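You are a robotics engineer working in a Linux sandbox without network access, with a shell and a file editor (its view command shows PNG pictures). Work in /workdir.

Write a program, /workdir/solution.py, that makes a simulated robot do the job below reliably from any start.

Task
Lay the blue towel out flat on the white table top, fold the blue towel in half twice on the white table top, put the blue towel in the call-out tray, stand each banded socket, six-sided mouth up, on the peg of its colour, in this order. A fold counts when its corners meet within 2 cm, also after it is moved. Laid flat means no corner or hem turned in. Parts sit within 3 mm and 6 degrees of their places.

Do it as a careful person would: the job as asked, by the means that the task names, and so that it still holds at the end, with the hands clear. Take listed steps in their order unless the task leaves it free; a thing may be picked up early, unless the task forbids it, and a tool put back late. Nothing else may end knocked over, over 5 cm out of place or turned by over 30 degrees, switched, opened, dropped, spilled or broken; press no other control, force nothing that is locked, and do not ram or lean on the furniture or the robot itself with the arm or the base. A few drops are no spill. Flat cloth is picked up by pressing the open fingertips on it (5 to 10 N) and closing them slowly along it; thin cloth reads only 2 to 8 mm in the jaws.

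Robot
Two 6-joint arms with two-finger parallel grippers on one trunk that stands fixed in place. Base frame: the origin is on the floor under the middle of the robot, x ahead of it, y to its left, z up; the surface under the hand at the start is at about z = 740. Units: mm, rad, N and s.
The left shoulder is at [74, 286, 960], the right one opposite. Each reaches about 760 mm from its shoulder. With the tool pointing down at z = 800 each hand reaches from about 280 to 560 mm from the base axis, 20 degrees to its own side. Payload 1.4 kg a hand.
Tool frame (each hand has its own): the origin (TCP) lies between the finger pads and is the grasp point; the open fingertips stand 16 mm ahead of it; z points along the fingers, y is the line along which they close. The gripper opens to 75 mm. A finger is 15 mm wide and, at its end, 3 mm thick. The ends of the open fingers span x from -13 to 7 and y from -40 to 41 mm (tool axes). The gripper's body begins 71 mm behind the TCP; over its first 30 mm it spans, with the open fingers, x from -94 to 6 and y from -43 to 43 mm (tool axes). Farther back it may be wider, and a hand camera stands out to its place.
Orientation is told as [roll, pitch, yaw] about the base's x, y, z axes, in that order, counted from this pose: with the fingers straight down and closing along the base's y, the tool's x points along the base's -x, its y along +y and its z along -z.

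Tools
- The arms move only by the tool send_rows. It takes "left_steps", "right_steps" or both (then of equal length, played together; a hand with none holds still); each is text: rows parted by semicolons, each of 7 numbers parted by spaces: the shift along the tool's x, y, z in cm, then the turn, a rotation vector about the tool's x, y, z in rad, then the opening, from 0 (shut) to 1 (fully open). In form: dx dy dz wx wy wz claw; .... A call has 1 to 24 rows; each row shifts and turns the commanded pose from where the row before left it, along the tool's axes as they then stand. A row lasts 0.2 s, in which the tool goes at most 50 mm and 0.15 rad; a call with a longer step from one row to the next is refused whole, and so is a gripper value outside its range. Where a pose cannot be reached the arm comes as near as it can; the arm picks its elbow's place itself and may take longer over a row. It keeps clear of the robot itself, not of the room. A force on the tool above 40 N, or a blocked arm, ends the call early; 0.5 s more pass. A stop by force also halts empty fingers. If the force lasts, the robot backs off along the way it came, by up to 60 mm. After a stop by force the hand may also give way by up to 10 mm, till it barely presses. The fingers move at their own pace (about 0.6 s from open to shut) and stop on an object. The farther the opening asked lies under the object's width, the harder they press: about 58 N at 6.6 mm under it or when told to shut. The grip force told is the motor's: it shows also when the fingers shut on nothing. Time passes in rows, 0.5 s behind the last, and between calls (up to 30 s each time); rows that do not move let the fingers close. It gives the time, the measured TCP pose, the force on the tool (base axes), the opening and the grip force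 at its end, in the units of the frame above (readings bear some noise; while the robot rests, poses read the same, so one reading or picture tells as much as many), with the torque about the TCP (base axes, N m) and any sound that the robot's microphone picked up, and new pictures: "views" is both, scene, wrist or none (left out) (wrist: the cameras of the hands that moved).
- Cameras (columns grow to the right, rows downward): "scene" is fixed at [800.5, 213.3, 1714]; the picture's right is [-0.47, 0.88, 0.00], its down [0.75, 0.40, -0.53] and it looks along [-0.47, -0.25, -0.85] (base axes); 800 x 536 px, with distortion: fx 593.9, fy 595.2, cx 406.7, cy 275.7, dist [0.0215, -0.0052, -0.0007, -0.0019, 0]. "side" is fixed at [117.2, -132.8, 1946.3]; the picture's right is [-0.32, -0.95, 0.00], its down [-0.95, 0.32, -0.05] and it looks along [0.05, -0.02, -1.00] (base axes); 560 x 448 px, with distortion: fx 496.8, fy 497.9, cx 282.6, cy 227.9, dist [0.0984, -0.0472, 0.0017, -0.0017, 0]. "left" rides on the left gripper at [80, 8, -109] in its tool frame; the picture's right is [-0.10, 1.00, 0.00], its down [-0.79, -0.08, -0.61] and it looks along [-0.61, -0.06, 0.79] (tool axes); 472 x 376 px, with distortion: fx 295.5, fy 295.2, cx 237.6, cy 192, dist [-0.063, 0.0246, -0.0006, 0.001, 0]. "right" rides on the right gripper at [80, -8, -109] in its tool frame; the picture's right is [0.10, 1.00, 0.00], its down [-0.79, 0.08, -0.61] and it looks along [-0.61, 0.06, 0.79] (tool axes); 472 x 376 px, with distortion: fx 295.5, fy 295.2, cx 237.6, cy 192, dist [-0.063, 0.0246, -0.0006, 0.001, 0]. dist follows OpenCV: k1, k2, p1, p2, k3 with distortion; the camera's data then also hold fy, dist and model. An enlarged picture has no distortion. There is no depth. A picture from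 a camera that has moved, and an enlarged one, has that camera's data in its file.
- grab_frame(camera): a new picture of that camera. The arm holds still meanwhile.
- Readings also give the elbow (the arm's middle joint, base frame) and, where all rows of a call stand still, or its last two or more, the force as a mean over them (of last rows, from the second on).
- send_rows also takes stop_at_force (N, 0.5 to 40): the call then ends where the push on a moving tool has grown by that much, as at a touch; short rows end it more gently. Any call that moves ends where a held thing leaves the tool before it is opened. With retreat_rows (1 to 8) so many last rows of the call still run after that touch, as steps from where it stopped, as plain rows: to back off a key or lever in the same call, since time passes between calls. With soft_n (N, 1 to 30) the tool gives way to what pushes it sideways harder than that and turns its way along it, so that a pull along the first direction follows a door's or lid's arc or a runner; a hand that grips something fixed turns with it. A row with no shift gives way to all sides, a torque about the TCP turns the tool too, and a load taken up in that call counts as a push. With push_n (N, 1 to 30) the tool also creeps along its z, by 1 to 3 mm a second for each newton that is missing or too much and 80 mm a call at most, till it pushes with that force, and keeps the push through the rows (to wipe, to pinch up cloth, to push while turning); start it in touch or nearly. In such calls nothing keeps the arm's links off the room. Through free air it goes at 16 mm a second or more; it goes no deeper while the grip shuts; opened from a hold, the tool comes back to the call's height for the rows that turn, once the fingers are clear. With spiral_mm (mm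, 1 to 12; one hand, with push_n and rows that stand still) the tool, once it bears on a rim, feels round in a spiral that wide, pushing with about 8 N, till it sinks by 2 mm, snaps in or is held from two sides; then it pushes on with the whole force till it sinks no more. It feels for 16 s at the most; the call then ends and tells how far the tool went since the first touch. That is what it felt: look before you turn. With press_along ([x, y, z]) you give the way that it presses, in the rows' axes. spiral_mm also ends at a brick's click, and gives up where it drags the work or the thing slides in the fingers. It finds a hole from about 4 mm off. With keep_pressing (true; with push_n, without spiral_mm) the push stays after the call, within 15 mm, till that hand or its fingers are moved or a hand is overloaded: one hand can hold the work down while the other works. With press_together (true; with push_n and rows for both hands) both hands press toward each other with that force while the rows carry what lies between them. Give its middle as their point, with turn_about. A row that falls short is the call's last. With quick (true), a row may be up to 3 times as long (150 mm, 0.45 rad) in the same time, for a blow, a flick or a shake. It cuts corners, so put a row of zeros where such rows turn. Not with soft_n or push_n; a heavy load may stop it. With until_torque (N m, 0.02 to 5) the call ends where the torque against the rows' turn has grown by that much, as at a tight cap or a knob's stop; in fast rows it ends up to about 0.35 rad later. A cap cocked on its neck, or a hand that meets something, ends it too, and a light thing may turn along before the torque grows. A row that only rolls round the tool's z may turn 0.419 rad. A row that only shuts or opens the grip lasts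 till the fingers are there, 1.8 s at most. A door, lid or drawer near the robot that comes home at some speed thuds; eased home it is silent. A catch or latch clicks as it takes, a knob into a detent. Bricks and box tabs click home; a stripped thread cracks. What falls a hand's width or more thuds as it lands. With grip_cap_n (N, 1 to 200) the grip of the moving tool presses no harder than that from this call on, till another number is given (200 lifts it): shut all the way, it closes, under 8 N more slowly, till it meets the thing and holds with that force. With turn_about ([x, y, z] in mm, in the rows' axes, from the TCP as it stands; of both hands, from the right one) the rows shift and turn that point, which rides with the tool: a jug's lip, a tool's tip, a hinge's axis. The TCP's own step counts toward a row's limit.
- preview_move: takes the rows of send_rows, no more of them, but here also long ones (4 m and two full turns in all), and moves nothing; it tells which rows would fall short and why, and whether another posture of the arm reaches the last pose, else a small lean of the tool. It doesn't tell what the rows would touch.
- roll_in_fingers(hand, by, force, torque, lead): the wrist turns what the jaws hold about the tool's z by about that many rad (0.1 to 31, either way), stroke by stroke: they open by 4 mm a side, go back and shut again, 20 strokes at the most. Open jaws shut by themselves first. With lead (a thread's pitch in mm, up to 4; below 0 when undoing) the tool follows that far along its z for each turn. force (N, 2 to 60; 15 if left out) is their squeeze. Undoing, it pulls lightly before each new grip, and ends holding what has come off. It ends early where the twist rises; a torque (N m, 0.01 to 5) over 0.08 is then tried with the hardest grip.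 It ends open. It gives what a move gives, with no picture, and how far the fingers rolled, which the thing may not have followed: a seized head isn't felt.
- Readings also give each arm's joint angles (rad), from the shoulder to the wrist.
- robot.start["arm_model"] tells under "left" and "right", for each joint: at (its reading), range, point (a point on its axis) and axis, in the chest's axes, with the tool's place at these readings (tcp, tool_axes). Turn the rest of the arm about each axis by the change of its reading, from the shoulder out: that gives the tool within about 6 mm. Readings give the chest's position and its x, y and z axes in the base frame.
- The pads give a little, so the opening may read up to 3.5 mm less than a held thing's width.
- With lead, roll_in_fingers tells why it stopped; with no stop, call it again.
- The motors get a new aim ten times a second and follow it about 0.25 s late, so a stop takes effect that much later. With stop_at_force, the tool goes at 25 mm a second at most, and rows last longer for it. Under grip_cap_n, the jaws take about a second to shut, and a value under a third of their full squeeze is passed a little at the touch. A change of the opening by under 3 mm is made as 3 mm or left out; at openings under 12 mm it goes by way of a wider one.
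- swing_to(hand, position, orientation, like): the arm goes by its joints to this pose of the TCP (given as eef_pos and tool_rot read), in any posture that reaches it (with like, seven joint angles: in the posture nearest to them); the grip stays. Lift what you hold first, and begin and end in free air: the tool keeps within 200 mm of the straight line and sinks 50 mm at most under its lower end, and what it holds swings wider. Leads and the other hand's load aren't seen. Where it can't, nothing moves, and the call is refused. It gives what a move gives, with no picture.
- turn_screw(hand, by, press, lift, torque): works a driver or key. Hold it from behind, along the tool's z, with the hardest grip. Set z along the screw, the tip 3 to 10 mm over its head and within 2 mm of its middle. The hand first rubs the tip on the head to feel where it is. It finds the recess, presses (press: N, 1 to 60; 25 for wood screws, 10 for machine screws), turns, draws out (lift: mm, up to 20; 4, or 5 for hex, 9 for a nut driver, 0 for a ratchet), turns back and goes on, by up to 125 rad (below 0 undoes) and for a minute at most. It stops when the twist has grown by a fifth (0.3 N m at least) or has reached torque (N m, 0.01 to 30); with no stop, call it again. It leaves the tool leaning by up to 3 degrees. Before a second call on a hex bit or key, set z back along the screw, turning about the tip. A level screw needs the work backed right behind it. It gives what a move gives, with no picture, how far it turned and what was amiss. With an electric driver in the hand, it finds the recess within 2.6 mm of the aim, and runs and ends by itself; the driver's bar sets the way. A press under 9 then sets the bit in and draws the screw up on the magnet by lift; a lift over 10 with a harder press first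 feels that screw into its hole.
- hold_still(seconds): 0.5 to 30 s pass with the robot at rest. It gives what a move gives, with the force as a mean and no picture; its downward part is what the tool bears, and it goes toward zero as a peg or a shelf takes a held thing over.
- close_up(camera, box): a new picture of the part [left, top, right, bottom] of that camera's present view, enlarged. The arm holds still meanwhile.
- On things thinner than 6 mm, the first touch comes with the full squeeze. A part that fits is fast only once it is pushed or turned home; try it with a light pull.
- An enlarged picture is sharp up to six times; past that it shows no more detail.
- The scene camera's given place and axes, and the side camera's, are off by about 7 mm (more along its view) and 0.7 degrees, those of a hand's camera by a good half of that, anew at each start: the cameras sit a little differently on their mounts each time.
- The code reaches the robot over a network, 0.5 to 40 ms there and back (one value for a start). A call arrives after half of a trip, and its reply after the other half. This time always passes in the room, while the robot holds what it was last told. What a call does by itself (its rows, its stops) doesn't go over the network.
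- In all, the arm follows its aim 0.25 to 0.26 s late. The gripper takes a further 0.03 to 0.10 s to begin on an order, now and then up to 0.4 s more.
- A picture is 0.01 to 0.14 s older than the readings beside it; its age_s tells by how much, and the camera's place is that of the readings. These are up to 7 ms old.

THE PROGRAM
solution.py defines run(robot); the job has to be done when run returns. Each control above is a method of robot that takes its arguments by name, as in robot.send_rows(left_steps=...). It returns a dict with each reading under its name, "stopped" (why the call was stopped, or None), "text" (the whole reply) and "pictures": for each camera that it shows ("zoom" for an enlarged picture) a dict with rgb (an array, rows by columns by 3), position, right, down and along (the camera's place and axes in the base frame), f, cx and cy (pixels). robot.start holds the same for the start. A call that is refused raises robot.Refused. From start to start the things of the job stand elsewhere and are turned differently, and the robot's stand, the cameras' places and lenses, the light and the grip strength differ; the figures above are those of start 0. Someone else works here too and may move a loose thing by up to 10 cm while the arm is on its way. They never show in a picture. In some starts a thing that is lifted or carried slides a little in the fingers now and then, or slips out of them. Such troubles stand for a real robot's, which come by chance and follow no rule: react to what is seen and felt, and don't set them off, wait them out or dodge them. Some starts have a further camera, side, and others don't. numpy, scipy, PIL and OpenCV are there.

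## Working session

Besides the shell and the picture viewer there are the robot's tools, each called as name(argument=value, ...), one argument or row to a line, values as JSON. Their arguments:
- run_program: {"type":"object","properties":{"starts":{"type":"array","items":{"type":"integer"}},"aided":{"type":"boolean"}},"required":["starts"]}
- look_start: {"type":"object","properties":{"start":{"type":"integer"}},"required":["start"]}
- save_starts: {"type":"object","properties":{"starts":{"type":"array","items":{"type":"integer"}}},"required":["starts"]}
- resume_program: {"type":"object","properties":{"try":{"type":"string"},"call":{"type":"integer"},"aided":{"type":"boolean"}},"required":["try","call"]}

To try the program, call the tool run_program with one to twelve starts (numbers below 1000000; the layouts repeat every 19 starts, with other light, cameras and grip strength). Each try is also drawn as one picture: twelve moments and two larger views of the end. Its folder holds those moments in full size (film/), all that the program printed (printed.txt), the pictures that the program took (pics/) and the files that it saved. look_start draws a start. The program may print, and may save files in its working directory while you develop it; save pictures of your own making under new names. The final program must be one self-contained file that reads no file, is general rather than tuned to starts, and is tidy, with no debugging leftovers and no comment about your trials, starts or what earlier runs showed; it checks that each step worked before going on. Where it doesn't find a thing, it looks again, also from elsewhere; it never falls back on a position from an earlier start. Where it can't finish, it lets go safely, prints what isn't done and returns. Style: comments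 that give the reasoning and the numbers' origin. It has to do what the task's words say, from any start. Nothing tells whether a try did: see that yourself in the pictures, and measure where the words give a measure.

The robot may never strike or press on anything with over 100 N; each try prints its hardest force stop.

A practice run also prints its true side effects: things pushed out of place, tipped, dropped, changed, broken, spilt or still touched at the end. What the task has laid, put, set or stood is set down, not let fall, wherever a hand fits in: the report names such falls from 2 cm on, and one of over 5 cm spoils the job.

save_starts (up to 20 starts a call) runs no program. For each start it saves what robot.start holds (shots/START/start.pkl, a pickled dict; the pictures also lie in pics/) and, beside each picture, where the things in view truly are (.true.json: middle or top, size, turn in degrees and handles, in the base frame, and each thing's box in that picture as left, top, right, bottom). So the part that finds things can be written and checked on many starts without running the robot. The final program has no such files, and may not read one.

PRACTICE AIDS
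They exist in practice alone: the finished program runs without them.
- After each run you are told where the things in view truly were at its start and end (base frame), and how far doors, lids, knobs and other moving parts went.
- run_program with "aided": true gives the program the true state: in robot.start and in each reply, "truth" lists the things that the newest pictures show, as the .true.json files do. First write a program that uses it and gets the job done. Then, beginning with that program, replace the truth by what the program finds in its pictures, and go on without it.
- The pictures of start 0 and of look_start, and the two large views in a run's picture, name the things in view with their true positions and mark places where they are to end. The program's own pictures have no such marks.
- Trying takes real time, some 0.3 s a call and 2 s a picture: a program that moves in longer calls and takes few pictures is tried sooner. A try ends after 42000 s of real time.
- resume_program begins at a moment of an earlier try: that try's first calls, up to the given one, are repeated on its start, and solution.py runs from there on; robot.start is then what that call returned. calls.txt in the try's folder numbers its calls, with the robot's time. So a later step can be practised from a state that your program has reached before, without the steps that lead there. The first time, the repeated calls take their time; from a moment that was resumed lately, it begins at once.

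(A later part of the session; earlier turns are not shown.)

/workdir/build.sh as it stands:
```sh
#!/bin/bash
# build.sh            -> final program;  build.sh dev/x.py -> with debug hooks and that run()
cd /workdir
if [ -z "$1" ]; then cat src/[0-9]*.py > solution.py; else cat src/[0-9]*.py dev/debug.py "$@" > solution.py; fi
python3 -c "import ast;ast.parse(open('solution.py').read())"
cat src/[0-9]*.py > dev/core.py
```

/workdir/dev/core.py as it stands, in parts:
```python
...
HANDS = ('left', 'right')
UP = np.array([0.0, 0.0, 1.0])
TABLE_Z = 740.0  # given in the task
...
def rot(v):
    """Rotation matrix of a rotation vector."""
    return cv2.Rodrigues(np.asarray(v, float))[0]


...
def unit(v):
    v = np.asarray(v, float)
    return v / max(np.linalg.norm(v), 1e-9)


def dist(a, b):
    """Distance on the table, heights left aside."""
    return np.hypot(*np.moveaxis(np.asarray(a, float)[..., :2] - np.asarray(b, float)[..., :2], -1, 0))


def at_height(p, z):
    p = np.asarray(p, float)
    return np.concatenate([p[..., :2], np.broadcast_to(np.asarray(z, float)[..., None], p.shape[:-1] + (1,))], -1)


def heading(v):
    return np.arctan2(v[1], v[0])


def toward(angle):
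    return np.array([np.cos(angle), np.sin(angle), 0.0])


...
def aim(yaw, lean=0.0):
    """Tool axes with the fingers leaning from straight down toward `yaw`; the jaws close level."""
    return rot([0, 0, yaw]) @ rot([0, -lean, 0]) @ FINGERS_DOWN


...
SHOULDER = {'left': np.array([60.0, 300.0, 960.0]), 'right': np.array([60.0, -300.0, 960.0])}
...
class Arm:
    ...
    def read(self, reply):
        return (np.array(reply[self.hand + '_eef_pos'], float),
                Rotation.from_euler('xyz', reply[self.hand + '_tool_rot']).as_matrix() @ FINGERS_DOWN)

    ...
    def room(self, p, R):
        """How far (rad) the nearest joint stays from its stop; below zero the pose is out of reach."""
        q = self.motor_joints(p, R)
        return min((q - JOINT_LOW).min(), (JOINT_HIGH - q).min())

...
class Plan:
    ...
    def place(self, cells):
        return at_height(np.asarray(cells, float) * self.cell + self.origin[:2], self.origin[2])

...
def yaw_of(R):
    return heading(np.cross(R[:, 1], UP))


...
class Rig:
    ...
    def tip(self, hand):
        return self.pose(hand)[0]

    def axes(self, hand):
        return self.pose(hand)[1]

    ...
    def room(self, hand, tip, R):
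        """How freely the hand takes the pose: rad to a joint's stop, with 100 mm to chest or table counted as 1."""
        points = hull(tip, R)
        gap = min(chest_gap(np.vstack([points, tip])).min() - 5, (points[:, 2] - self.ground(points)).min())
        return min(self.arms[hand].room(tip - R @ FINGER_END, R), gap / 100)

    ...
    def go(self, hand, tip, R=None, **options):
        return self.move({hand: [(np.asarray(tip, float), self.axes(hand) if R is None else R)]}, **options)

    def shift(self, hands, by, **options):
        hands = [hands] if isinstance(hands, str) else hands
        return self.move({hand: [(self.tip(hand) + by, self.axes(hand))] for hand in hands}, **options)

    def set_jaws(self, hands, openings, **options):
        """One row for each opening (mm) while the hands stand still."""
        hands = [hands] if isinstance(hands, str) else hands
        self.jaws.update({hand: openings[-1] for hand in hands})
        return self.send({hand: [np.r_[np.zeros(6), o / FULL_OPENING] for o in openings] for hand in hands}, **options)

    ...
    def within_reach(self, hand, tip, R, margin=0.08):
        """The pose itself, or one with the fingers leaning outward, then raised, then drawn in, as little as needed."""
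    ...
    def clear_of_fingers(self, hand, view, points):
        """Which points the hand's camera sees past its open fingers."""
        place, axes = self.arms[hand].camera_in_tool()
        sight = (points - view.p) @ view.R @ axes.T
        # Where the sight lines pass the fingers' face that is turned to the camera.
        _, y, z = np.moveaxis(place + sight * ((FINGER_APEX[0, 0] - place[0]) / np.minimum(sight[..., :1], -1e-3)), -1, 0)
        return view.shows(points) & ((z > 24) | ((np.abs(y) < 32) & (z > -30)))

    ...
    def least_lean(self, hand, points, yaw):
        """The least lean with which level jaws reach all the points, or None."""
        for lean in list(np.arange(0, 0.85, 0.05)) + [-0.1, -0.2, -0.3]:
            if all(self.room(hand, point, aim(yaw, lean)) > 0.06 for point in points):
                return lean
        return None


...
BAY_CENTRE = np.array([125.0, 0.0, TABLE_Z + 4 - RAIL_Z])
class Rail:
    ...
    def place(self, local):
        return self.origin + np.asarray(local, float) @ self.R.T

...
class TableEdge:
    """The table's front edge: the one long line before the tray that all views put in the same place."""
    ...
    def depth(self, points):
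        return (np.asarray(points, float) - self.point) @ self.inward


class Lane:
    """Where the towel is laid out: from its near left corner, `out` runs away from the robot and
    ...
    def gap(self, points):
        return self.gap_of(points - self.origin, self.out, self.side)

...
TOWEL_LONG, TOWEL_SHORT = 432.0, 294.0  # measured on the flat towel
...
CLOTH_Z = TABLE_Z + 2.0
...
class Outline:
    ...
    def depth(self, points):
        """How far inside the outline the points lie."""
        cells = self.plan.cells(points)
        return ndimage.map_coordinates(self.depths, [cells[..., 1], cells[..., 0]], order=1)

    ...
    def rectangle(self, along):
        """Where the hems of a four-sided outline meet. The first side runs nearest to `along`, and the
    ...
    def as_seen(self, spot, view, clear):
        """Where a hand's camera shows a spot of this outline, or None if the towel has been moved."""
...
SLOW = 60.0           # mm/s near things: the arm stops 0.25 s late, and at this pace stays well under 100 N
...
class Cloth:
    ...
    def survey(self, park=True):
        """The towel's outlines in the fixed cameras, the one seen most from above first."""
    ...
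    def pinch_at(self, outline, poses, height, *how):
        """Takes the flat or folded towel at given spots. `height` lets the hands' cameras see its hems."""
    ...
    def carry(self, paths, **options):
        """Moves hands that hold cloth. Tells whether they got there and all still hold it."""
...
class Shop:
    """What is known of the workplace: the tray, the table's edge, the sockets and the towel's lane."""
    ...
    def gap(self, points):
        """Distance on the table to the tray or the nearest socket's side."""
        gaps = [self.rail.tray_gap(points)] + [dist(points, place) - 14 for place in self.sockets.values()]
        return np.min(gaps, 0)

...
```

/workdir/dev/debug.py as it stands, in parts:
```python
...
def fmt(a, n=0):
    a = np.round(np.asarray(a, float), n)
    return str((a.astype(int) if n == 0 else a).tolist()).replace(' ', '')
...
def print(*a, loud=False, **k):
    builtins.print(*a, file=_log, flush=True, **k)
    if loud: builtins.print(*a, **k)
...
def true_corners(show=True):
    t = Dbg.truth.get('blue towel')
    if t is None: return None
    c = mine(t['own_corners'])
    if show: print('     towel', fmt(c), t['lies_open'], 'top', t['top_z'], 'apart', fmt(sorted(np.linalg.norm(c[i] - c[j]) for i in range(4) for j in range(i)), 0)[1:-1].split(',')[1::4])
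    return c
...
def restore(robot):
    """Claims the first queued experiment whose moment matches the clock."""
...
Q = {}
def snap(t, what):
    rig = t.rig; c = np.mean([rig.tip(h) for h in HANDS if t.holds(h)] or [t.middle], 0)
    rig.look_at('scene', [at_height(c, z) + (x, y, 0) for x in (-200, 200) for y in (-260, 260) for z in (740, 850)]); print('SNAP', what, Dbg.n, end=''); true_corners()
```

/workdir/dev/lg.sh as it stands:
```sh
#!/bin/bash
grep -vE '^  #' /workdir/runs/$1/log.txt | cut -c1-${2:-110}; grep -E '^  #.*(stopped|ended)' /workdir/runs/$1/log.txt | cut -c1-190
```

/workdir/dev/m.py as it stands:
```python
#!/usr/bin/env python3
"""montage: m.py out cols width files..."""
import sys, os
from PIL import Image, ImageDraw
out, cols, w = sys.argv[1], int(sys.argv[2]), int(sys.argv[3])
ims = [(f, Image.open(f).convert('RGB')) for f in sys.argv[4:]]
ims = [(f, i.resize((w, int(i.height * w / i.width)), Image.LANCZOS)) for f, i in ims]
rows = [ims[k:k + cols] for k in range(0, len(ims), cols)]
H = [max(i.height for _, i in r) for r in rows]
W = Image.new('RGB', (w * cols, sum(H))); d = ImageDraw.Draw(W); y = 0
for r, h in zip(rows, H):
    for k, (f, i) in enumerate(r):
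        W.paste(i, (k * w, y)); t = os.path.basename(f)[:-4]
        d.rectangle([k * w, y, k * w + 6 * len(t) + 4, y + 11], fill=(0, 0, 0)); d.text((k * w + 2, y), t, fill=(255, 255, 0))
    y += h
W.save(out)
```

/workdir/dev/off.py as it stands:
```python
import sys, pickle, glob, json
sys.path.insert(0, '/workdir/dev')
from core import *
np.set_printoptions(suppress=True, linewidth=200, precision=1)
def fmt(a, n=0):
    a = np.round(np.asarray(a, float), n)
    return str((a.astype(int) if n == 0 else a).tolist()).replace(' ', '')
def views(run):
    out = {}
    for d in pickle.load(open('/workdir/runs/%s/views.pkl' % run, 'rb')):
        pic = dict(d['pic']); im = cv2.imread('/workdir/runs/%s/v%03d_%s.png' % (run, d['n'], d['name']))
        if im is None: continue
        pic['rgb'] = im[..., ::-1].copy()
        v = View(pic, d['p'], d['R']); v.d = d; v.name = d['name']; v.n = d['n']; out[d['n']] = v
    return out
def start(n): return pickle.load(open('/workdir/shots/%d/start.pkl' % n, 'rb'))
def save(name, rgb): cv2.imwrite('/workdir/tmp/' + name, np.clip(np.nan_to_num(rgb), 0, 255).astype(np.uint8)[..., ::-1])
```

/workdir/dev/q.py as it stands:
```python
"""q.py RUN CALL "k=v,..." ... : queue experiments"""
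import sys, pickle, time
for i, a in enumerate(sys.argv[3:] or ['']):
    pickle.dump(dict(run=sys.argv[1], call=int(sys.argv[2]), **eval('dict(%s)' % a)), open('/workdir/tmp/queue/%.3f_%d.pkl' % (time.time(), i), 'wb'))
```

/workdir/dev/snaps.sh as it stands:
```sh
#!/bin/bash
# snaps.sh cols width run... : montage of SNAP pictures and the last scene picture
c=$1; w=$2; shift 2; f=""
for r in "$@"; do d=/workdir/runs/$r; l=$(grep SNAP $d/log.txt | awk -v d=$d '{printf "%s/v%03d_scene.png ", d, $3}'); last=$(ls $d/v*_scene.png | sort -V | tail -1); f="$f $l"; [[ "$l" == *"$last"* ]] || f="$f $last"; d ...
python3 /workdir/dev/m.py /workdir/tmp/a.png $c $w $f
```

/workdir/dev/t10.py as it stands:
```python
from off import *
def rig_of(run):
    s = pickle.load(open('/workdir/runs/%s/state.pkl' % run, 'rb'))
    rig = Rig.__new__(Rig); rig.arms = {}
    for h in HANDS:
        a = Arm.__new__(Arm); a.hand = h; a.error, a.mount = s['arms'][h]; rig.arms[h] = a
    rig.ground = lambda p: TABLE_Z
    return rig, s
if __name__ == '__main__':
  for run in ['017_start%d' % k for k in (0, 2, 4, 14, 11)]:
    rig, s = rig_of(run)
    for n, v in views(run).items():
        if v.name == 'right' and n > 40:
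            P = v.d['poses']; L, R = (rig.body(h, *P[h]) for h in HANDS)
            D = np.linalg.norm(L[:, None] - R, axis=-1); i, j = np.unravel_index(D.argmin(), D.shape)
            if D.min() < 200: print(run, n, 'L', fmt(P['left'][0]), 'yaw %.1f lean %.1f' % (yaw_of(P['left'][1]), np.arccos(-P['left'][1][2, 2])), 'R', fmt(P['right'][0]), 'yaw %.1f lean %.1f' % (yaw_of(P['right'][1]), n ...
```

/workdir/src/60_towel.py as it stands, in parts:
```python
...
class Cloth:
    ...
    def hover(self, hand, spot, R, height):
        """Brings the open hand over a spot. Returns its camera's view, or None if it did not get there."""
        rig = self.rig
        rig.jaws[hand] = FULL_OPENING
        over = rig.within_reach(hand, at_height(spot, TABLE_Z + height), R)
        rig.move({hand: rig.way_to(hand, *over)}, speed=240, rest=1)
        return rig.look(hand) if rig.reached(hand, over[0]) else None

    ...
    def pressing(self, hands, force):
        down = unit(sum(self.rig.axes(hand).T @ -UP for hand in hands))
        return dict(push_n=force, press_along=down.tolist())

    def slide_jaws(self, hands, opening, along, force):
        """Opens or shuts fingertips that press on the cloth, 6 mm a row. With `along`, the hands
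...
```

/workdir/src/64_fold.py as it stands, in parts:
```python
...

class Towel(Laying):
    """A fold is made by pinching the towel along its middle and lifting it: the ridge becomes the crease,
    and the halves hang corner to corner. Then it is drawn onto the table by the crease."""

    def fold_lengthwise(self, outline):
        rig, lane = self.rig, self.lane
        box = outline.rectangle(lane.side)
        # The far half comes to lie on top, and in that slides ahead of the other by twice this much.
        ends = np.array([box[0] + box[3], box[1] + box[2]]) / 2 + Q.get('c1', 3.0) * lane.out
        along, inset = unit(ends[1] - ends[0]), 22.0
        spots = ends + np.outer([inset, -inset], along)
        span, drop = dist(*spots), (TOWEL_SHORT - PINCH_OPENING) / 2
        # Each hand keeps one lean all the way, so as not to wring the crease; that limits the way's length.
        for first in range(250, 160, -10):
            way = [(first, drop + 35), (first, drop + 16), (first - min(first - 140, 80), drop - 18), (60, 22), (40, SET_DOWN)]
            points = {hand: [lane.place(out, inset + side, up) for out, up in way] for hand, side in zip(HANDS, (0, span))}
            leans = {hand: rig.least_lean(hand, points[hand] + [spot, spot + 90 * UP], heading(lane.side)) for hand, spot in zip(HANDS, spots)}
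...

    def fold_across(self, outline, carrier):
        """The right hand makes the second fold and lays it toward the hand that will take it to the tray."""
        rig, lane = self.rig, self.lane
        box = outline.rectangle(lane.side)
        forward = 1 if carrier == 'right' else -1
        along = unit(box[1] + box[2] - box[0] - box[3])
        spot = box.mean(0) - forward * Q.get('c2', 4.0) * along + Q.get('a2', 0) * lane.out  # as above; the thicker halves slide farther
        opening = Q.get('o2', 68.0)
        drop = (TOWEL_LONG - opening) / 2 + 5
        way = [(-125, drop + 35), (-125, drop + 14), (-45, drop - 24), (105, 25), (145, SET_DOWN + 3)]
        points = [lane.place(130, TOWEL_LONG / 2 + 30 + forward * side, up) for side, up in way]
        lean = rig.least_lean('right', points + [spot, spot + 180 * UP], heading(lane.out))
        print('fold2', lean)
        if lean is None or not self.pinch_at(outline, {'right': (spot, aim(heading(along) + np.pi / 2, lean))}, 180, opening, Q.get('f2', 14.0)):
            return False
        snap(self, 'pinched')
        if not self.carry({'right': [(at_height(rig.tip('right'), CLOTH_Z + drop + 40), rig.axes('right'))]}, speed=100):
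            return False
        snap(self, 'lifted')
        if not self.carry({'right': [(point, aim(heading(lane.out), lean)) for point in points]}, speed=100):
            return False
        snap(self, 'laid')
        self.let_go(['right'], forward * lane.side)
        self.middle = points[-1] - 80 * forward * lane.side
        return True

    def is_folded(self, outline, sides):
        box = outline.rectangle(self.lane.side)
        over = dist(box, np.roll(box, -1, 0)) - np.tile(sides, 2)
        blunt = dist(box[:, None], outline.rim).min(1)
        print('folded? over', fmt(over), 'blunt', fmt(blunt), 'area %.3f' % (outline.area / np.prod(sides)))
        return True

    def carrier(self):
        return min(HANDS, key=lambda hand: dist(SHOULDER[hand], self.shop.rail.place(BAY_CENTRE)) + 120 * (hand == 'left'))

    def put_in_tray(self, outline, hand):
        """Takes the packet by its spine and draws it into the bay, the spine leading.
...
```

View /workdir/tmp/a.png

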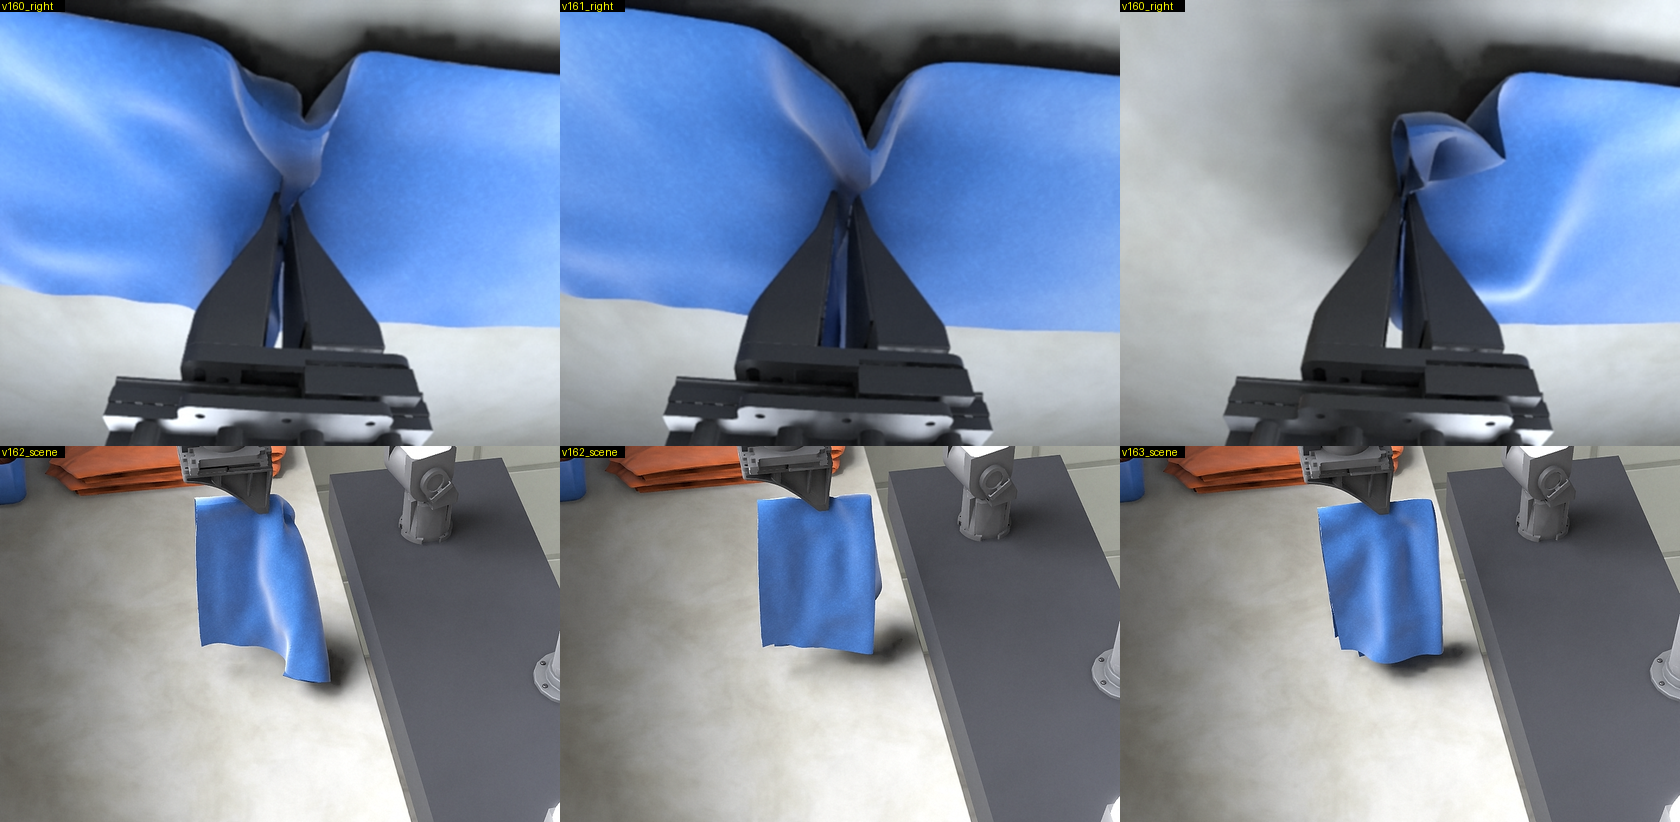

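```bash
cd /workdir
python3 - <<'E'
p='src/64_fold.py'; s=open(p).read()
a=s.index("    def fold_across("); b=s.index("    def is_folded("); c=s.index("    def carrier(")
s=s[:a]+'''    def fold_across(self, outline):
        """The right hand makes the second fold. Returns the way that its spine faces, or None."""
        rig, lane = self.rig, self.lane
        box = outline.rectangle(lane.side)
        along, spot = unit(box[1] + box[2] - box[0] - box[3]), box.mean(0)
        spot = spot + Q.get('c2', 0) * along + Q.get('a2', 0) * lane.out
        yaw = heading(along) + np.pi / 2
        lean = rig.least_lean('right', [spot, spot + 180 * UP], yaw)
        if lean is None or not self.pinch_at(outline, {'right': (spot, aim(yaw, lean))}, 180, Q.get('o2', 68.0), Q.get('f2', 12.0)):
            return None
        snap(self, 'pinched')
        for _ in range(3):  # a ridge that props the jaws open leaves the inner layer loose
            print('opening', rig.opening('right'))
            if rig.opening('right') < 5:
                break
            rig.go('right', at_height(rig.tip('right'), TABLE_Z + 10), speed=SLOW)
            rig.set_jaws('right', [18, 18, 0, 0])
            self.carry({'right': [(at_height(rig.tip('right'), TABLE_Z + 24), rig.axes('right'))]}, speed=100)
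        _, end, forward, R = min(self.packet_places(lean), key=lambda choice: choice[0])
        return forward if self.draw_down('right', R, end, forward, 190, 275, Q.get('trail2', 0.95)) else None

    def packet_places(self, lean):
        """Ways to lay the packet toward the right shoulder, where the fingers can trail far."""
        rig, lane = self.rig, self.lane
        for bearing in np.arange(-0.8, 0.81, 0.1):
            forward = -toward(bearing)
            for turn in (np.pi / 2, -np.pi / 2):
                R = aim(bearing + turn, lean)
                for out in range(260, 420, 10):
                    end = at_height(SHOULDER['right'] - out * forward, CLOTH_Z)
                    if rig.room('right', end + 50 * forward + 16 * UP, trailing(R, forward, 0.95)) > 0.1:
                        line = end - np.outer(np.arange(-40, 320, 30), forward)
                        sides = (line - lane.origin) @ lane.side
                        tight = max(130 - self.shop.gap(line).min(), 100 - self.shop.edge.depth(line).min(), sides.max() - TOWEL_LONG, 0)
                        yield 10 * tight + out + 0.3 * dist(end, self.shop.rail.place(BAY_CENTRE)), end, forward, R
                        break

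    def draw_down(self, hand, R, end, forward, drop, run, trail):
        """Lifts what the hand holds, draws it `run` mm forward onto its bed and lets go at `end`.

        The fingers end up trailing, nearly in line with the cloth. A sharp bend at their tips would
        push the upper layers ahead of the lower ones, by some 17 mm for a right angle.
        """
        rig = self.rig
        way = [(-run, drop + 70, 0), (-run, drop + 20, 0), (75 - run, drop - 24, 0.3), (-40, 45, 0.9), (0, 16, 1)]
        poses = [rig.within_reach(hand, end + step * forward + up * UP, trailing(R, forward, part * trail), 0.03) for step, up, part in way]
        print('draw', fmt([p[0] for p in poses]), fmt([np.arccos(-p[1][2, 2]) for p in poses], 2))
        if not self.carry({hand: [rig.within_reach(hand, at_height(rig.tip(hand), poses[0][0][2]), rig.axes(hand))]}, speed=100):
            return False
        snap(self, 'lifted')
        if not (self.carry({hand: poses[:1]}, speed=120, rest=4) and self.carry({hand: poses[1:]}, speed=100)):
            return False
        snap(self, 'laid')
        rig.jaws[hand] = 26.0
        rig.shift(hand, 11 * (np.cos(trail) * forward + np.sin(trail) * UP), speed=SLOW, rest=2)  # keeps the lower finger off the bed
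        rig.shift(hand, 45 * (np.sin(trail) * forward + np.cos(trail) * UP), speed=SLOW)
        self.middle = end - 70 * forward
        return True

'''+s[b:c]+'''    def put_in_tray(self, outline, forward):
        """Takes the packet by its spine and draws it into the bay, toward the pink end.

        Friction alone would not bring up four layers. So one finger rests on them, while the other
        sweeps the spine toward it from the bare table, tilted down by the packet's thickness.
        """
        rig, rail = self.rig, self.shop.rail
        box = outline.rectangle(forward)
        forward, bay, onward = unit(box[1] + box[2] - box[0] - box[3]), rail.place(BAY_CENTRE), -rail.R[:, 1]
        hand = min(HANDS, key=lambda hand: dist(SHOULDER[hand], bay) + 120 * (hand == 'left'))
        opening, deep = Q.get('o3', 70.0), Q.get('deep', 50.0)
        spot = (box[1] + box[2]) / 2 - forward * (deep - opening / 2)
        turn = np.pi / 2  # between the way that the spine faces and the hand's yaw
        lean = rig.least_lean(hand, [spot, spot + 120 * UP], heading(forward) + turn)
        if lean is None or not self.pinch_at(outline, {hand: (spot, trailing(aim(heading(forward) + turn, lean), forward, 0.1))},
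                                             120, opening, Q.get('f3', 8.0), -forward, 8.0):
            return False
        snap(self, 'pinched')
        return self.draw_down(hand, aim(heading(onward) + turn, lean), bay + 90 * onward, onward, 170, 200, Q.get('trail3', 0.5))
'''
s=s.replace('''class Towel(Laying):''','''def trailing(R, forward, angle):
    """Tool axes tilted so that the fingers point back against the way that the hand goes."""
    return rot(np.cross(UP, forward) * angle) @ R


class Towel(Laying):''').replace(" + Q.get('c1', 3.0) * lane.out","").replace("        # The far half comes to lie on top, and in that slides ahead of the other by twice this much.\n","")
open(p,'w').write(s)
E
cat > dev/p16.py <<'E'
def folds(t, o, k=1):
    if k <= 1:
        ok = t.fold_lengthwise(o); print('fold1', ok); o = t.survey()[0]; t.is_folded(o, (TOWEL_LONG, TOWEL_SHORT / 2), t.lane.side)
        if not ok: return
    f = t.fold_across(o); print('fold2', f)
    if f is None: return
    o = t.survey()[0]; t.is_folded(o, (TOWEL_LONG / 2, TOWEL_SHORT / 2), f)
    c = true_corners(False)
    if np.linalg.norm(c[:, None] - c, axis=-1).max() > 45 or Q.get('notray'): return
    print('tray', t.put_in_tray(o, f)); o = t.survey()[0]; t.is_folded(o, (TOWEL_LONG / 2, TOWEL_SHORT / 2), t.shop.rail.R[:, 1])
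def run(robot):
    rig, shop, q = restore(robot); t = Towel(shop)
    o = t.survey()[0]
    folds(t, o, q.get('stage', 1))
E
sed -i 's/def is_folded(self, outline, sides):/def is_folded(self, outline, sides, along):/; /def is_folded/{n;s/self.lane.side/along/}' src/64_fold.py
./build.sh dev/p16.py; cat > dev/t11.py <<'E'
from t10 import *
import core; core.Q={}; core.fmt=fmt
def shop_of(run):
    rig,s=rig_of(run); shop=Shop.__new__(Shop); shop.rig,shop.rail=rig,Rail(*s['rail']); rig.ground=shop.ground
    shop.edge=TableEdge.__new__(TableEdge); vars(shop.edge).update(s['edge']); shop.lane=Lane.__new__(Lane); vars(shop.lane).update(s['lane']); shop.sockets=s['sockets']
    return rig,shop
if __name__=='__main__':
  for k in (0,2,3,5,11,17):
    rig,shop=shop_of('017_start%d'%k); t=Towel(shop); rail=shop.rail
    c,end,f,R=min(t.packet_places(0),key=lambda c:c[0]); print(k,'lane',fmt(shop.lane.origin),'cost %.0f'%c,fmt(end),fmt(f,2),'yaw %.1f'%yaw_of(R))
    bay,onward=rail.place(BAY_CENTRE),-rail.R[:,1]; hand=min(HANDS,key=lambda hand: dist(SHOULDER[hand],bay)+120*(hand=='left'))
    spot=end+15*f
    for turn in (np.pi/2,-np.pi/2):
        lean=rig.least_lean(hand,[spot,spot+120*UP],heading(f)+turn)
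        if lean is None: print('   ',hand,'none'); continue
        R=aim(heading(onward)+turn,lean); drop,run=170,200; e=bay+90*onward
        way = [(-run, drop + 70, 0), (-run, drop + 20, 0), (75 - run, drop - 24, 0.3), (-40, 45, 0.9), (0, 16, 1)]
        want=[e+s*onward+u*UP for s,u,_ in way]
        poses=[rig.within_reach(hand,w,trailing(R,onward,p[2]*0.5),0.03) for w,p in zip(want,way)]
        print('   ',hand,'turn %.1f lean %.2f'%(turn,lean),'miss',fmt([p[0]-w for p,w in zip(poses,want)]),fmt([np.arccos(-p[1][2,2]) for p in poses],2),fmt([rig.room(hand,*p) for p in poses],2))
E
cd dev && python3 t11.py
```

```text
0 lane [195,-170,742] cost 504 [458,-260,742] [-1.0,-0.1,-0.0] yaw 1.7
    right turn 1.6 lean 0.00 miss [[0,0,0],[0,0,0],[0,0,0],[0,0,0],[0,0,0]] [0.8,0.75,0.52,0.45,0.5] [0.23,0.41,0.41,0.6,0.44]
    right turn -1.6 lean 0.00 miss [[0,0,0],[0,0,0],[0,0,0],[0,0,0],[0,0,0]] [0.0,0.0,0.15,0.45,0.5] [-1.3,-1.11,-0.32,-0.48,-0.57]
2 lane [205,0,742] cost 539 [390,-74,742] [-0.83,-0.56,-0.0] yaw -1.0
    left turn 1.6 lean 0.15 miss [[0,0,0],[0,0,0],[0,0,0],[0,0,0],[0,0,0]] [0.24,0.15,0.21,0.47,0.52] [0.04,0.08,0.46,0.73,0.4]
    left none
3 lane [195,-230,742] cost 515 [452,-379,742] [-0.98,0.2,-0.0] yaw 1.4
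    right turn 1.6 lean 0.00 miss [[0,0,0],[0,0,0],[0,0,0],[0,0,0],[0,0,0]] [1.25,1.2,0.79,0.45,0.5] [0.24,0.31,0.18,0.05,0.44]
    right turn -1.6 lean 0.00 miss [[0,0,0],[0,0,0],[0,0,0],[0,0,0],[0,0,0]] [1.15,1.05,0.69,0.45,0.5] [0.2,0.08,0.18,0.13,0.1]
5 lane [195,-270,742] cost 501 [433,-415,742] [-0.96,0.3,-0.0] yaw 1.3
    right turn 1.6 lean 0.00 miss [[0,0,0],[0,0,0],[0,0,0],[0,0,0],[0,0,0]] [1.15,1.05,0.73,0.45,0.5] [0.29,0.07,0.21,0.16,0.44]
    right turn -1.6 lean 0.00 miss [[0,0,0],[0,0,0],[0,0,0],[0,0,0],[0,0,0]] [1.0,0.95,0.15,0.45,0.5] [0.05,0.05,-0.92,-0.08,-0.12]
11 lane [195,0,742] cost 539 [390,-74,742] [-0.83,-0.56,-0.0] yaw -1.0
    left turn 1.6 lean 0.15 miss [[0,0,0],[0,0,0],[0,0,0],[0,0,0],[0,0,0]] [0.24,0.15,0.21,0.47,0.52] [0.04,0.07,0.45,0.73,0.4]
    left none
17 lane [195,-140,742] cost 504 [458,-260,742] [-1.0,-0.1,-0.0] yaw 1.7
    right turn 1.6 lean 0.00 miss [[0,0,0],[0,0,0],[0,0,0],[0,0,0],[0,0,0]] [0.8,0.7,0.47,0.45,0.5] [0.32,0.16,0.17,0.63,0.44]
    right turn -1.6 lean 0.00 miss [[0,0,0],[0,0,0],[0,0,0],[0,0,0],[0,0,0]] [0.0,0.0,0.15,0.45,0.5] [-1.27,-1.08,-0.25,-0.42,-0.51]
```

```bash
cd /workdir && python3 - <<'E'
p='src/64_fold.py'; s=open(p).read()
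s=s.replace("if rig.room('right', end + 50 * forward + 16 * UP, trailing(R, forward, 0.95)) > 0.1:","if all(rig.room('right', end + step * forward + up * UP, trailing(R, forward, 0.95)) > 0.1 for step, up in ((0, 16), (43, 51))):").replace("part * trail), 0.03)","part * trail), 0.05)")
open(p,'w').write(s)
E
./build.sh dev/p16.py; python3 dev/q.py 021_start11 149 "stage=2" "stage=2,o2=60,f2=10,notray=1" "stage=2,o2=74,f2=16,a2=10,notray=1"
```

```text
(no output)
```

resume_program(
  try="021_start11",
  call=149,
  aided=true,
)

```text
start 11: the program ran to its end; ended at 317 s after 21 calls; force stops 0; side effects: none; picture: runs/028_start11/film.png
truly, at the start (base frame, mm): blue towel middle [380.0, 81.0, 762.0], its own corners [[442.0, 212.0, 750.0], [391.0, 98.0, 741.0], [326.0, -54.0, 742.0], [319.0, 144.0, 741.0]], 26% lying open; white table top top [500.0, -170.0, 740.0], turned 90.0 degrees; call-out tray top [479.0, 380.0, 744.0], turned -90.0 degrees; red banded socket middle [186.0, 226.0, 755.0], turned 98.0 degrees; blue banded socket middle [188.0, 301.0, 755.0], turned -37.0 degrees; green banded socket middle [267.0, 415.0, 755.0], turned -116.0 degrees; yellow banded socket middle [253.0, 507.0, 755.0], turned -16.0 degrees; purple banded socket middle [233.0, 207.0, 755.0], turned -58.0 degrees; orange banded socket middle [184.0, 567.0, 755.0], turned -99.0 degrees; white banded socket middle [208.0, 497.0, 755.0], turned -42.0 degrees; black banded socket middle [271.0, 333.0, 755.0], turned -57.0 degrees; pink banded socket middle [261.0, 458.0, 755.0], turned -102.0 degrees; call-out tray middle [445.0, 380.0, 754.0], turned -90.0 degrees
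truly, at the end (base frame, mm): blue towel middle [442.0, -9.0, 751.0], its own corners [[574.0, 5.0, 741.0], [545.0, 74.0, 741.0], [514.0, 64.0, 741.0], [540.0, 17.0, 741.0]], 28% lying open; white table top top [500.0, -170.0, 740.0], turned 90.0 degrees; call-out tray top [479.0, 380.0, 744.0], turned -90.0 degrees; red banded socket middle [186.0, 226.0, 755.0], turned 98.0 degrees; blue banded socket middle [188.0, 301.0, 755.0], turned -37.0 degrees; green banded socket middle [267.0, 415.0, 755.0], turned -116.0 degrees; yellow banded socket middle [253.0, 507.0, 755.0], turned -16.0 degrees; purple banded socket middle [233.0, 207.0, 755.0], turned -58.0 degrees; orange banded socket middle [184.0, 567.0, 755.0], turned -99.0 degrees; white banded socket middle [208.0, 497.0, 755.0], turned -42.0 degrees; black banded socket middle [271.0, 333.0, 755.0], turned -57.0 degrees; pink banded socket middle [261.0, 458.0, 755.0], turned -102.0 degrees; guide plate middle [276.0, 725.0, 748.0], turned -90.0 degrees; folded orange t-shirt middle [371.0, -739.0, 769.0], turned -89.0 degrees; folded orange t-shirt middle [388.0, -734.0, 749.0], turned -91.0 degrees
EXP {'run': '021_start11', 'call': 149, 'stage': 2}
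```

resume_program(
  try="021_start11",
  call=149,
  aided=true,
)

```text
start 11: the program ran to its end; ended at 311 s after 21 calls; force stops 0; side effects: none; picture: runs/029_start11/film.png
truly, at the start (base frame, mm): blue towel middle [380.0, 81.0, 762.0], its own corners [[442.0, 212.0, 750.0], [391.0, 98.0, 741.0], [326.0, -54.0, 742.0], [319.0, 144.0, 741.0]], 26% lying open; white table top top [500.0, -170.0, 740.0], turned 90.0 degrees; call-out tray top [479.0, 380.0, 744.0], turned -90.0 degrees; red banded socket middle [186.0, 226.0, 755.0], turned 98.0 degrees; blue banded socket middle [188.0, 301.0, 755.0], turned -37.0 degrees; green banded socket middle [267.0, 415.0, 755.0], turned -116.0 degrees; yellow banded socket middle [253.0, 507.0, 755.0], turned -16.0 degrees; purple banded socket middle [233.0, 207.0, 755.0], turned -58.0 degrees; orange banded socket middle [184.0, 567.0, 755.0], turned -99.0 degrees; white banded socket middle [208.0, 497.0, 755.0], turned -42.0 degrees; black banded socket middle [271.0, 333.0, 755.0], turned -57.0 degrees; pink banded socket middle [261.0, 458.0, 755.0], turned -102.0 degrees; call-out tray middle [445.0, 380.0, 754.0], turned -90.0 degrees
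truly, at the end (base frame, mm): blue towel middle [448.0, -14.0, 750.0], its own corners [[581.0, -8.0, 741.0], [565.0, 48.0, 742.0], [554.0, 48.0, 741.0], [550.0, 3.0, 741.0]], 29% lying open; white table top top [500.0, -170.0, 740.0], turned 90.0 degrees; call-out tray top [479.0, 380.0, 744.0], turned -90.0 degrees; red banded socket middle [186.0, 226.0, 755.0], turned 98.0 degrees; blue banded socket middle [188.0, 301.0, 755.0], turned -37.0 degrees; green banded socket middle [267.0, 415.0, 755.0], turned -116.0 degrees; yellow banded socket middle [253.0, 507.0, 755.0], turned -16.0 degrees; purple banded socket middle [233.0, 207.0, 755.0], turned -58.0 degrees; orange banded socket middle [184.0, 567.0, 755.0], turned -99.0 degrees; white banded socket middle [208.0, 497.0, 755.0], turned -42.0 degrees; black banded socket middle [271.0, 333.0, 755.0], turned -57.0 degrees; pink banded socket middle [261.0, 458.0, 755.0], turned -102.0 degrees; guide plate middle [276.0, 725.0, 748.0], turned -90.0 degrees; folded orange t-shirt middle [371.0, -739.0, 769.0], turned -89.0 degrees; folded orange t-shirt middle [388.0, -734.0, 749.0], turned -91.0 degrees
EXP {'run': '021_start11', 'call': 149, 'stage': 2, 'o2': 60, 'f2': 10, 'notray': 1}
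```

resume_program(
  try="021_start11",
  call=149,
  aided=true,
)

```text
start 11: the program ran to its end; ended at 317 s after 21 calls; force stops 0; side effects: none; picture: runs/030_start11/film.png
truly, at the start (base frame, mm): blue towel middle [380.0, 81.0, 762.0], its own corners [[442.0, 212.0, 750.0], [391.0, 98.0, 741.0], [326.0, -54.0, 742.0], [319.0, 144.0, 741.0]], 26% lying open; white table top top [500.0, -170.0, 740.0], turned 90.0 degrees; call-out tray top [479.0, 380.0, 744.0], turned -90.0 degrees; red banded socket middle [186.0, 226.0, 755.0], turned 98.0 degrees; blue banded socket middle [188.0, 301.0, 755.0], turned -37.0 degrees; green banded socket middle [267.0, 415.0, 755.0], turned -116.0 degrees; yellow banded socket middle [253.0, 507.0, 755.0], turned -16.0 degrees; purple banded socket middle [233.0, 207.0, 755.0], turned -58.0 degrees; orange banded socket middle [184.0, 567.0, 755.0], turned -99.0 degrees; white banded socket middle [208.0, 497.0, 755.0], turned -42.0 degrees; black banded socket middle [271.0, 333.0, 755.0], turned -57.0 degrees; pink banded socket middle [261.0, 458.0, 755.0], turned -102.0 degrees; call-out tray middle [445.0, 380.0, 754.0], turned -90.0 degrees
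truly, at the end (base frame, mm): blue towel middle [453.0, -39.0, 751.0], its own corners [[506.0, -81.0, 747.0], [580.0, -14.0, 741.0], [567.0, -11.0, 741.0], [518.0, -84.0, 741.0]], 25% lying open; white table top top [500.0, -170.0, 740.0], turned 90.0 degrees; call-out tray top [479.0, 380.0, 744.0], turned -90.0 degrees; red banded socket middle [186.0, 226.0, 755.0], turned 98.0 degrees; blue banded socket middle [188.0, 301.0, 755.0], turned -37.0 degrees; green banded socket middle [267.0, 415.0, 755.0], turned -116.0 degrees; yellow banded socket middle [253.0, 507.0, 755.0], turned -16.0 degrees; purple banded socket middle [233.0, 207.0, 755.0], turned -58.0 degrees; orange banded socket middle [184.0, 567.0, 755.0], turned -99.0 degrees; white banded socket middle [208.0, 497.0, 755.0], turned -42.0 degrees; black banded socket middle [271.0, 333.0, 755.0], turned -57.0 degrees; pink banded socket middle [261.0, 458.0, 755.0], turned -102.0 degrees; guide plate middle [276.0, 725.0, 748.0], turned -90.0 degrees; folded orange t-shirt middle [371.0, -739.0, 769.0], turned -89.0 degrees; folded orange t-shirt middle [388.0, -734.0, 749.0], turned -91.0 degrees
EXP {'run': '021_start11', 'call': 149, 'stage': 2, 'o2': 74, 'f2': 16, 'a2': 10, 'notray': 1}
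```

```bash
cd /workdir; for r in 028 029 030; do dev/lg.sh ${r}_start11 150 | grep -v 'survey\|as_seen\|372,-426'; done; dev/snaps.sh 5 336 028_start11 029_start11 030_start11
```

```text
EXP {'run': '021_start11', 'call': 149, 'stage': 2}
SNAP pinched 160     towel [[356,-16,743],[352,-16,741],[351,-407,741],[359,-393,741]] 0.43 top 806.0 apart ['16', '391']
opening 2.6
draw [[601,70,1002],[601,70,952],[539,27,908],[407,-63,787],[374,-85,758]] [0.8,0.7,0.33,0.86,0.95]
SNAP lifted 162     towel [[328,-191,807],[276,-203,790],[229,-218,787],[300,-221,811]] 0.09 top 1040.0 apart ['41', '105']
SNAP laid 165     towel [[573,5,741],[545,75,741],[513,65,741],[539,18,741]] 0.27 top 788.0 apart ['36', '86']
fold2 [-0.82533561 -0.56464247 -0.        ]
     towel [[573,6,741],[545,75,741],[514,65,741],[539,18,741]] 0.28 top 782.0 apart ['36', '84']
folded? over [7,-3,3,19] blunt [8,4,6,10] area 1.081
EXP {'run': '021_start11', 'call': 149, 'stage': 2, 'o2': 60, 'f2': 10, 'notray': 1}
SNAP pinched 160     towel [[354,-15,743],[350,-14,741],[344,-409,741],[353,-395,741]] 0.44 top 801.0 apart ['17', '395']
opening 2.6
draw [[601,70,1002],[601,70,952],[539,27,908],[407,-63,787],[374,-85,758]] [0.8,0.7,0.33,0.86,0.95]
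SNAP lifted 162     towel [[346,-212,809],[314,-212,794],[295,-229,791],[314,-233,810]] 0.08 top 1032.0 apart ['26', '57']
SNAP laid 165     towel [[579,-8,741],[563,48,742],[553,48,741],[549,4,741]] 0.28 top 783.0 apart ['32', '61']
fold2 [-0.82533561 -0.56464247 -0.        ]
     towel [[580,-8,741],[564,49,742],[553,49,741],[549,4,741]] 0.29 top 773.0 apart ['33', '62']
folded? over [2,3,7,15] blunt [6,8,5,12] area 1.107
EXP {'run': '021_start11', 'call': 149, 'stage': 2, 'o2': 74, 'f2': 16, 'a2': 10, 'notray': 1}
SNAP pinched 160     towel [[383,-43,741],[360,-20,741],[363,-407,741],[374,-391,741]] 0.43 top 813.0 apart ['33', '387']
opening 4.0
draw [[601,70,1002],[601,70,952],[539,27,908],[407,-63,787],[374,-85,758]] [0.8,0.7,0.33,0.86,0.95]
SNAP lifted 162     towel [[408,-204,852],[357,-221,807],[346,-227,805],[369,-206,846]] 0.07 top 1056.0 apart ['40', '81']
SNAP laid 165     towel [[505,-80,747],[579,-14,741],[567,-10,741],[517,-82,746]] 0.24 top 787.0 apart ['12', '100']
fold2 [-0.82533561 -0.56464247 -0.        ]
     towel [[505,-80,747],[579,-14,741],[566,-10,741],[517,-83,741]] 0.25 top 776.0 apart ['14', '100']
folded? over [5,3,1,-21] blunt [11,9,7,28] area 0.984
```

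View /workdir/tmp/a.png

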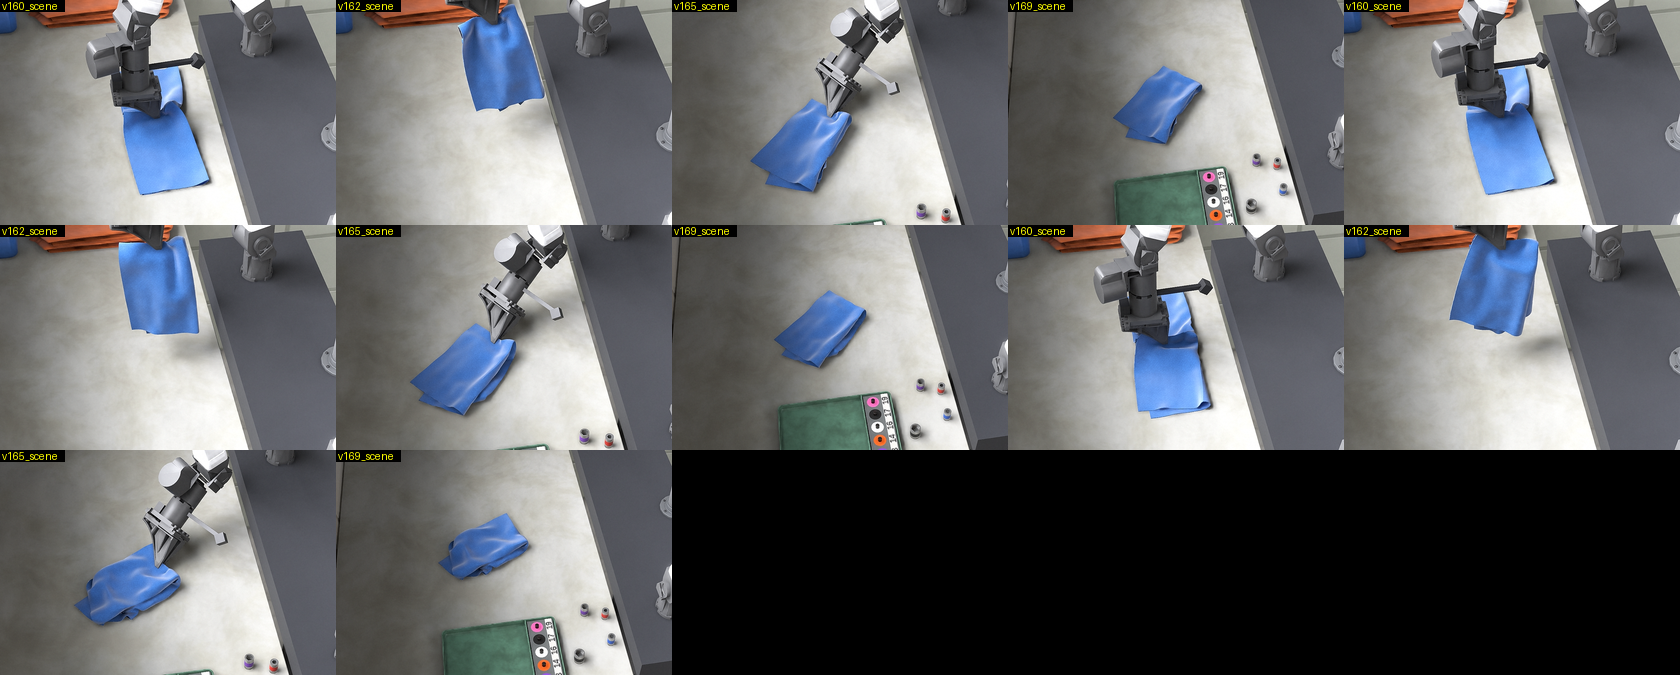

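```bash
cd /workdir
cat > dev/p19.py <<'E'
def run(robot):
    rig, shop, q = restore(robot); t = Towel(shop); lane = shop.lane; hand = 'right'
    o = t.survey()[0]; c0 = true_corners(False)
    box = o.rectangle(lane.side); along = unit(box[1] + box[2] - box[0] - box[3]); out = np.cross(UP, along)
    opening, force, R = q['o'], q['f'], aim(heading(out), 0)
    spot = box.mean(0) + q.get('a', 0) * out
    view = t.hover(hand, spot, R, 180); spot = o.as_seen(spot, view, lambda p: rig.clear_of_fingers(hand, view, p))
    rig.jaws[hand] = opening
    for height, speed in ((45, 150), (16, SLOW), (9, SLOW)): rig.go(hand, at_height(spot, TABLE_Z + height), R, speed=speed)
    rig.set_jaws(hand, [opening] * 8, **t.pressing([hand], force))
    t.slide_jaws([hand], q.get('shut', 0), 0 * out, force)
    def report(what):
        snap(t, what); c = true_corners(False); tip = rig.tip(hand); d = c - tip
        print('REP', what, 'o%.1f g%.0f' % (rig.opening(hand), rig.reply[hand + '_gripper_force']), 'along', fmt((c - c0) @ along if what != 'hang' else d @ along), 'out', fmt(d @ out), 'down', fmt(-d[:, 2]), 'spread %.0f' % np.linalg.norm(c[:, None] - c, axis=-1).max())
    report('closed'); tip = rig.tip(hand)
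    rig.go(hand, tip + 60 * UP, R, speed=q.get('v', 100)); report('low')
    rig.go(hand, tip + 240 * UP, R, speed=q.get('v', 100), rest=4); report('hang')
E
./build.sh dev/p19.py; python3 dev/q.py 021_start11 149 "o=46,f=20" "o=56,f=15,shut=6" "o=56,f=15,a=28" "o=46,f=20,shut=6,a=12"
```

```text
(no output)
```

resume_program(
  try="021_start11",
  call=149,
  aided=true,
)

```text
start 11: the program ran to its end; ended at 301 s after 15 calls; force stops 0; side effects: blue towel is still touched; picture: runs/031_start11/film.png
truly, at the start (base frame, mm): blue towel middle [380.0, 81.0, 762.0], its own corners [[442.0, 212.0, 750.0], [391.0, 98.0, 741.0], [326.0, -54.0, 742.0], [319.0, 144.0, 741.0]], 26% lying open; white table top top [500.0, -170.0, 740.0], turned 90.0 degrees; call-out tray top [479.0, 380.0, 744.0], turned -90.0 degrees; red banded socket middle [186.0, 226.0, 755.0], turned 98.0 degrees; blue banded socket middle [188.0, 301.0, 755.0], turned -37.0 degrees; green banded socket middle [267.0, 415.0, 755.0], turned -116.0 degrees; yellow banded socket middle [253.0, 507.0, 755.0], turned -16.0 degrees; purple banded socket middle [233.0, 207.0, 755.0], turned -58.0 degrees; orange banded socket middle [184.0, 567.0, 755.0], turned -99.0 degrees; white banded socket middle [208.0, 497.0, 755.0], turned -42.0 degrees; black banded socket middle [271.0, 333.0, 755.0], turned -57.0 degrees; pink banded socket middle [261.0, 458.0, 755.0], turned -102.0 degrees; call-out tray middle [445.0, 380.0, 754.0], turned -90.0 degrees
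truly, at the end (base frame, mm): blue towel middle [279.0, -216.0, 857.0], its own corners [[354.0, -204.0, 780.0], [262.0, -167.0, 741.0], [267.0, -276.0, 741.0], [350.0, -227.0, 782.0]], 10% lying open; white table top top [500.0, -170.0, 740.0], turned 90.0 degrees; call-out tray top [479.0, 380.0, 744.0], turned -90.0 degrees; red banded socket middle [186.0, 226.0, 755.0], turned 98.0 degrees; blue banded socket middle [188.0, 301.0, 755.0], turned -37.0 degrees; green banded socket middle [267.0, 415.0, 755.0], turned -116.0 degrees; yellow banded socket middle [253.0, 507.0, 755.0], turned -16.0 degrees; purple banded socket middle [233.0, 207.0, 755.0], turned -58.0 degrees; orange banded socket middle [184.0, 567.0, 755.0], turned -99.0 degrees; white banded socket middle [208.0, 497.0, 755.0], turned -42.0 degrees; black banded socket middle [271.0, 333.0, 755.0], turned -57.0 degrees; pink banded socket middle [261.0, 458.0, 755.0], turned -102.0 degrees; guide plate middle [276.0, 725.0, 748.0], turned -90.0 degrees
EXP {'run': '021_start11', 'call': 149, 'o': 46, 'f': 20}
```

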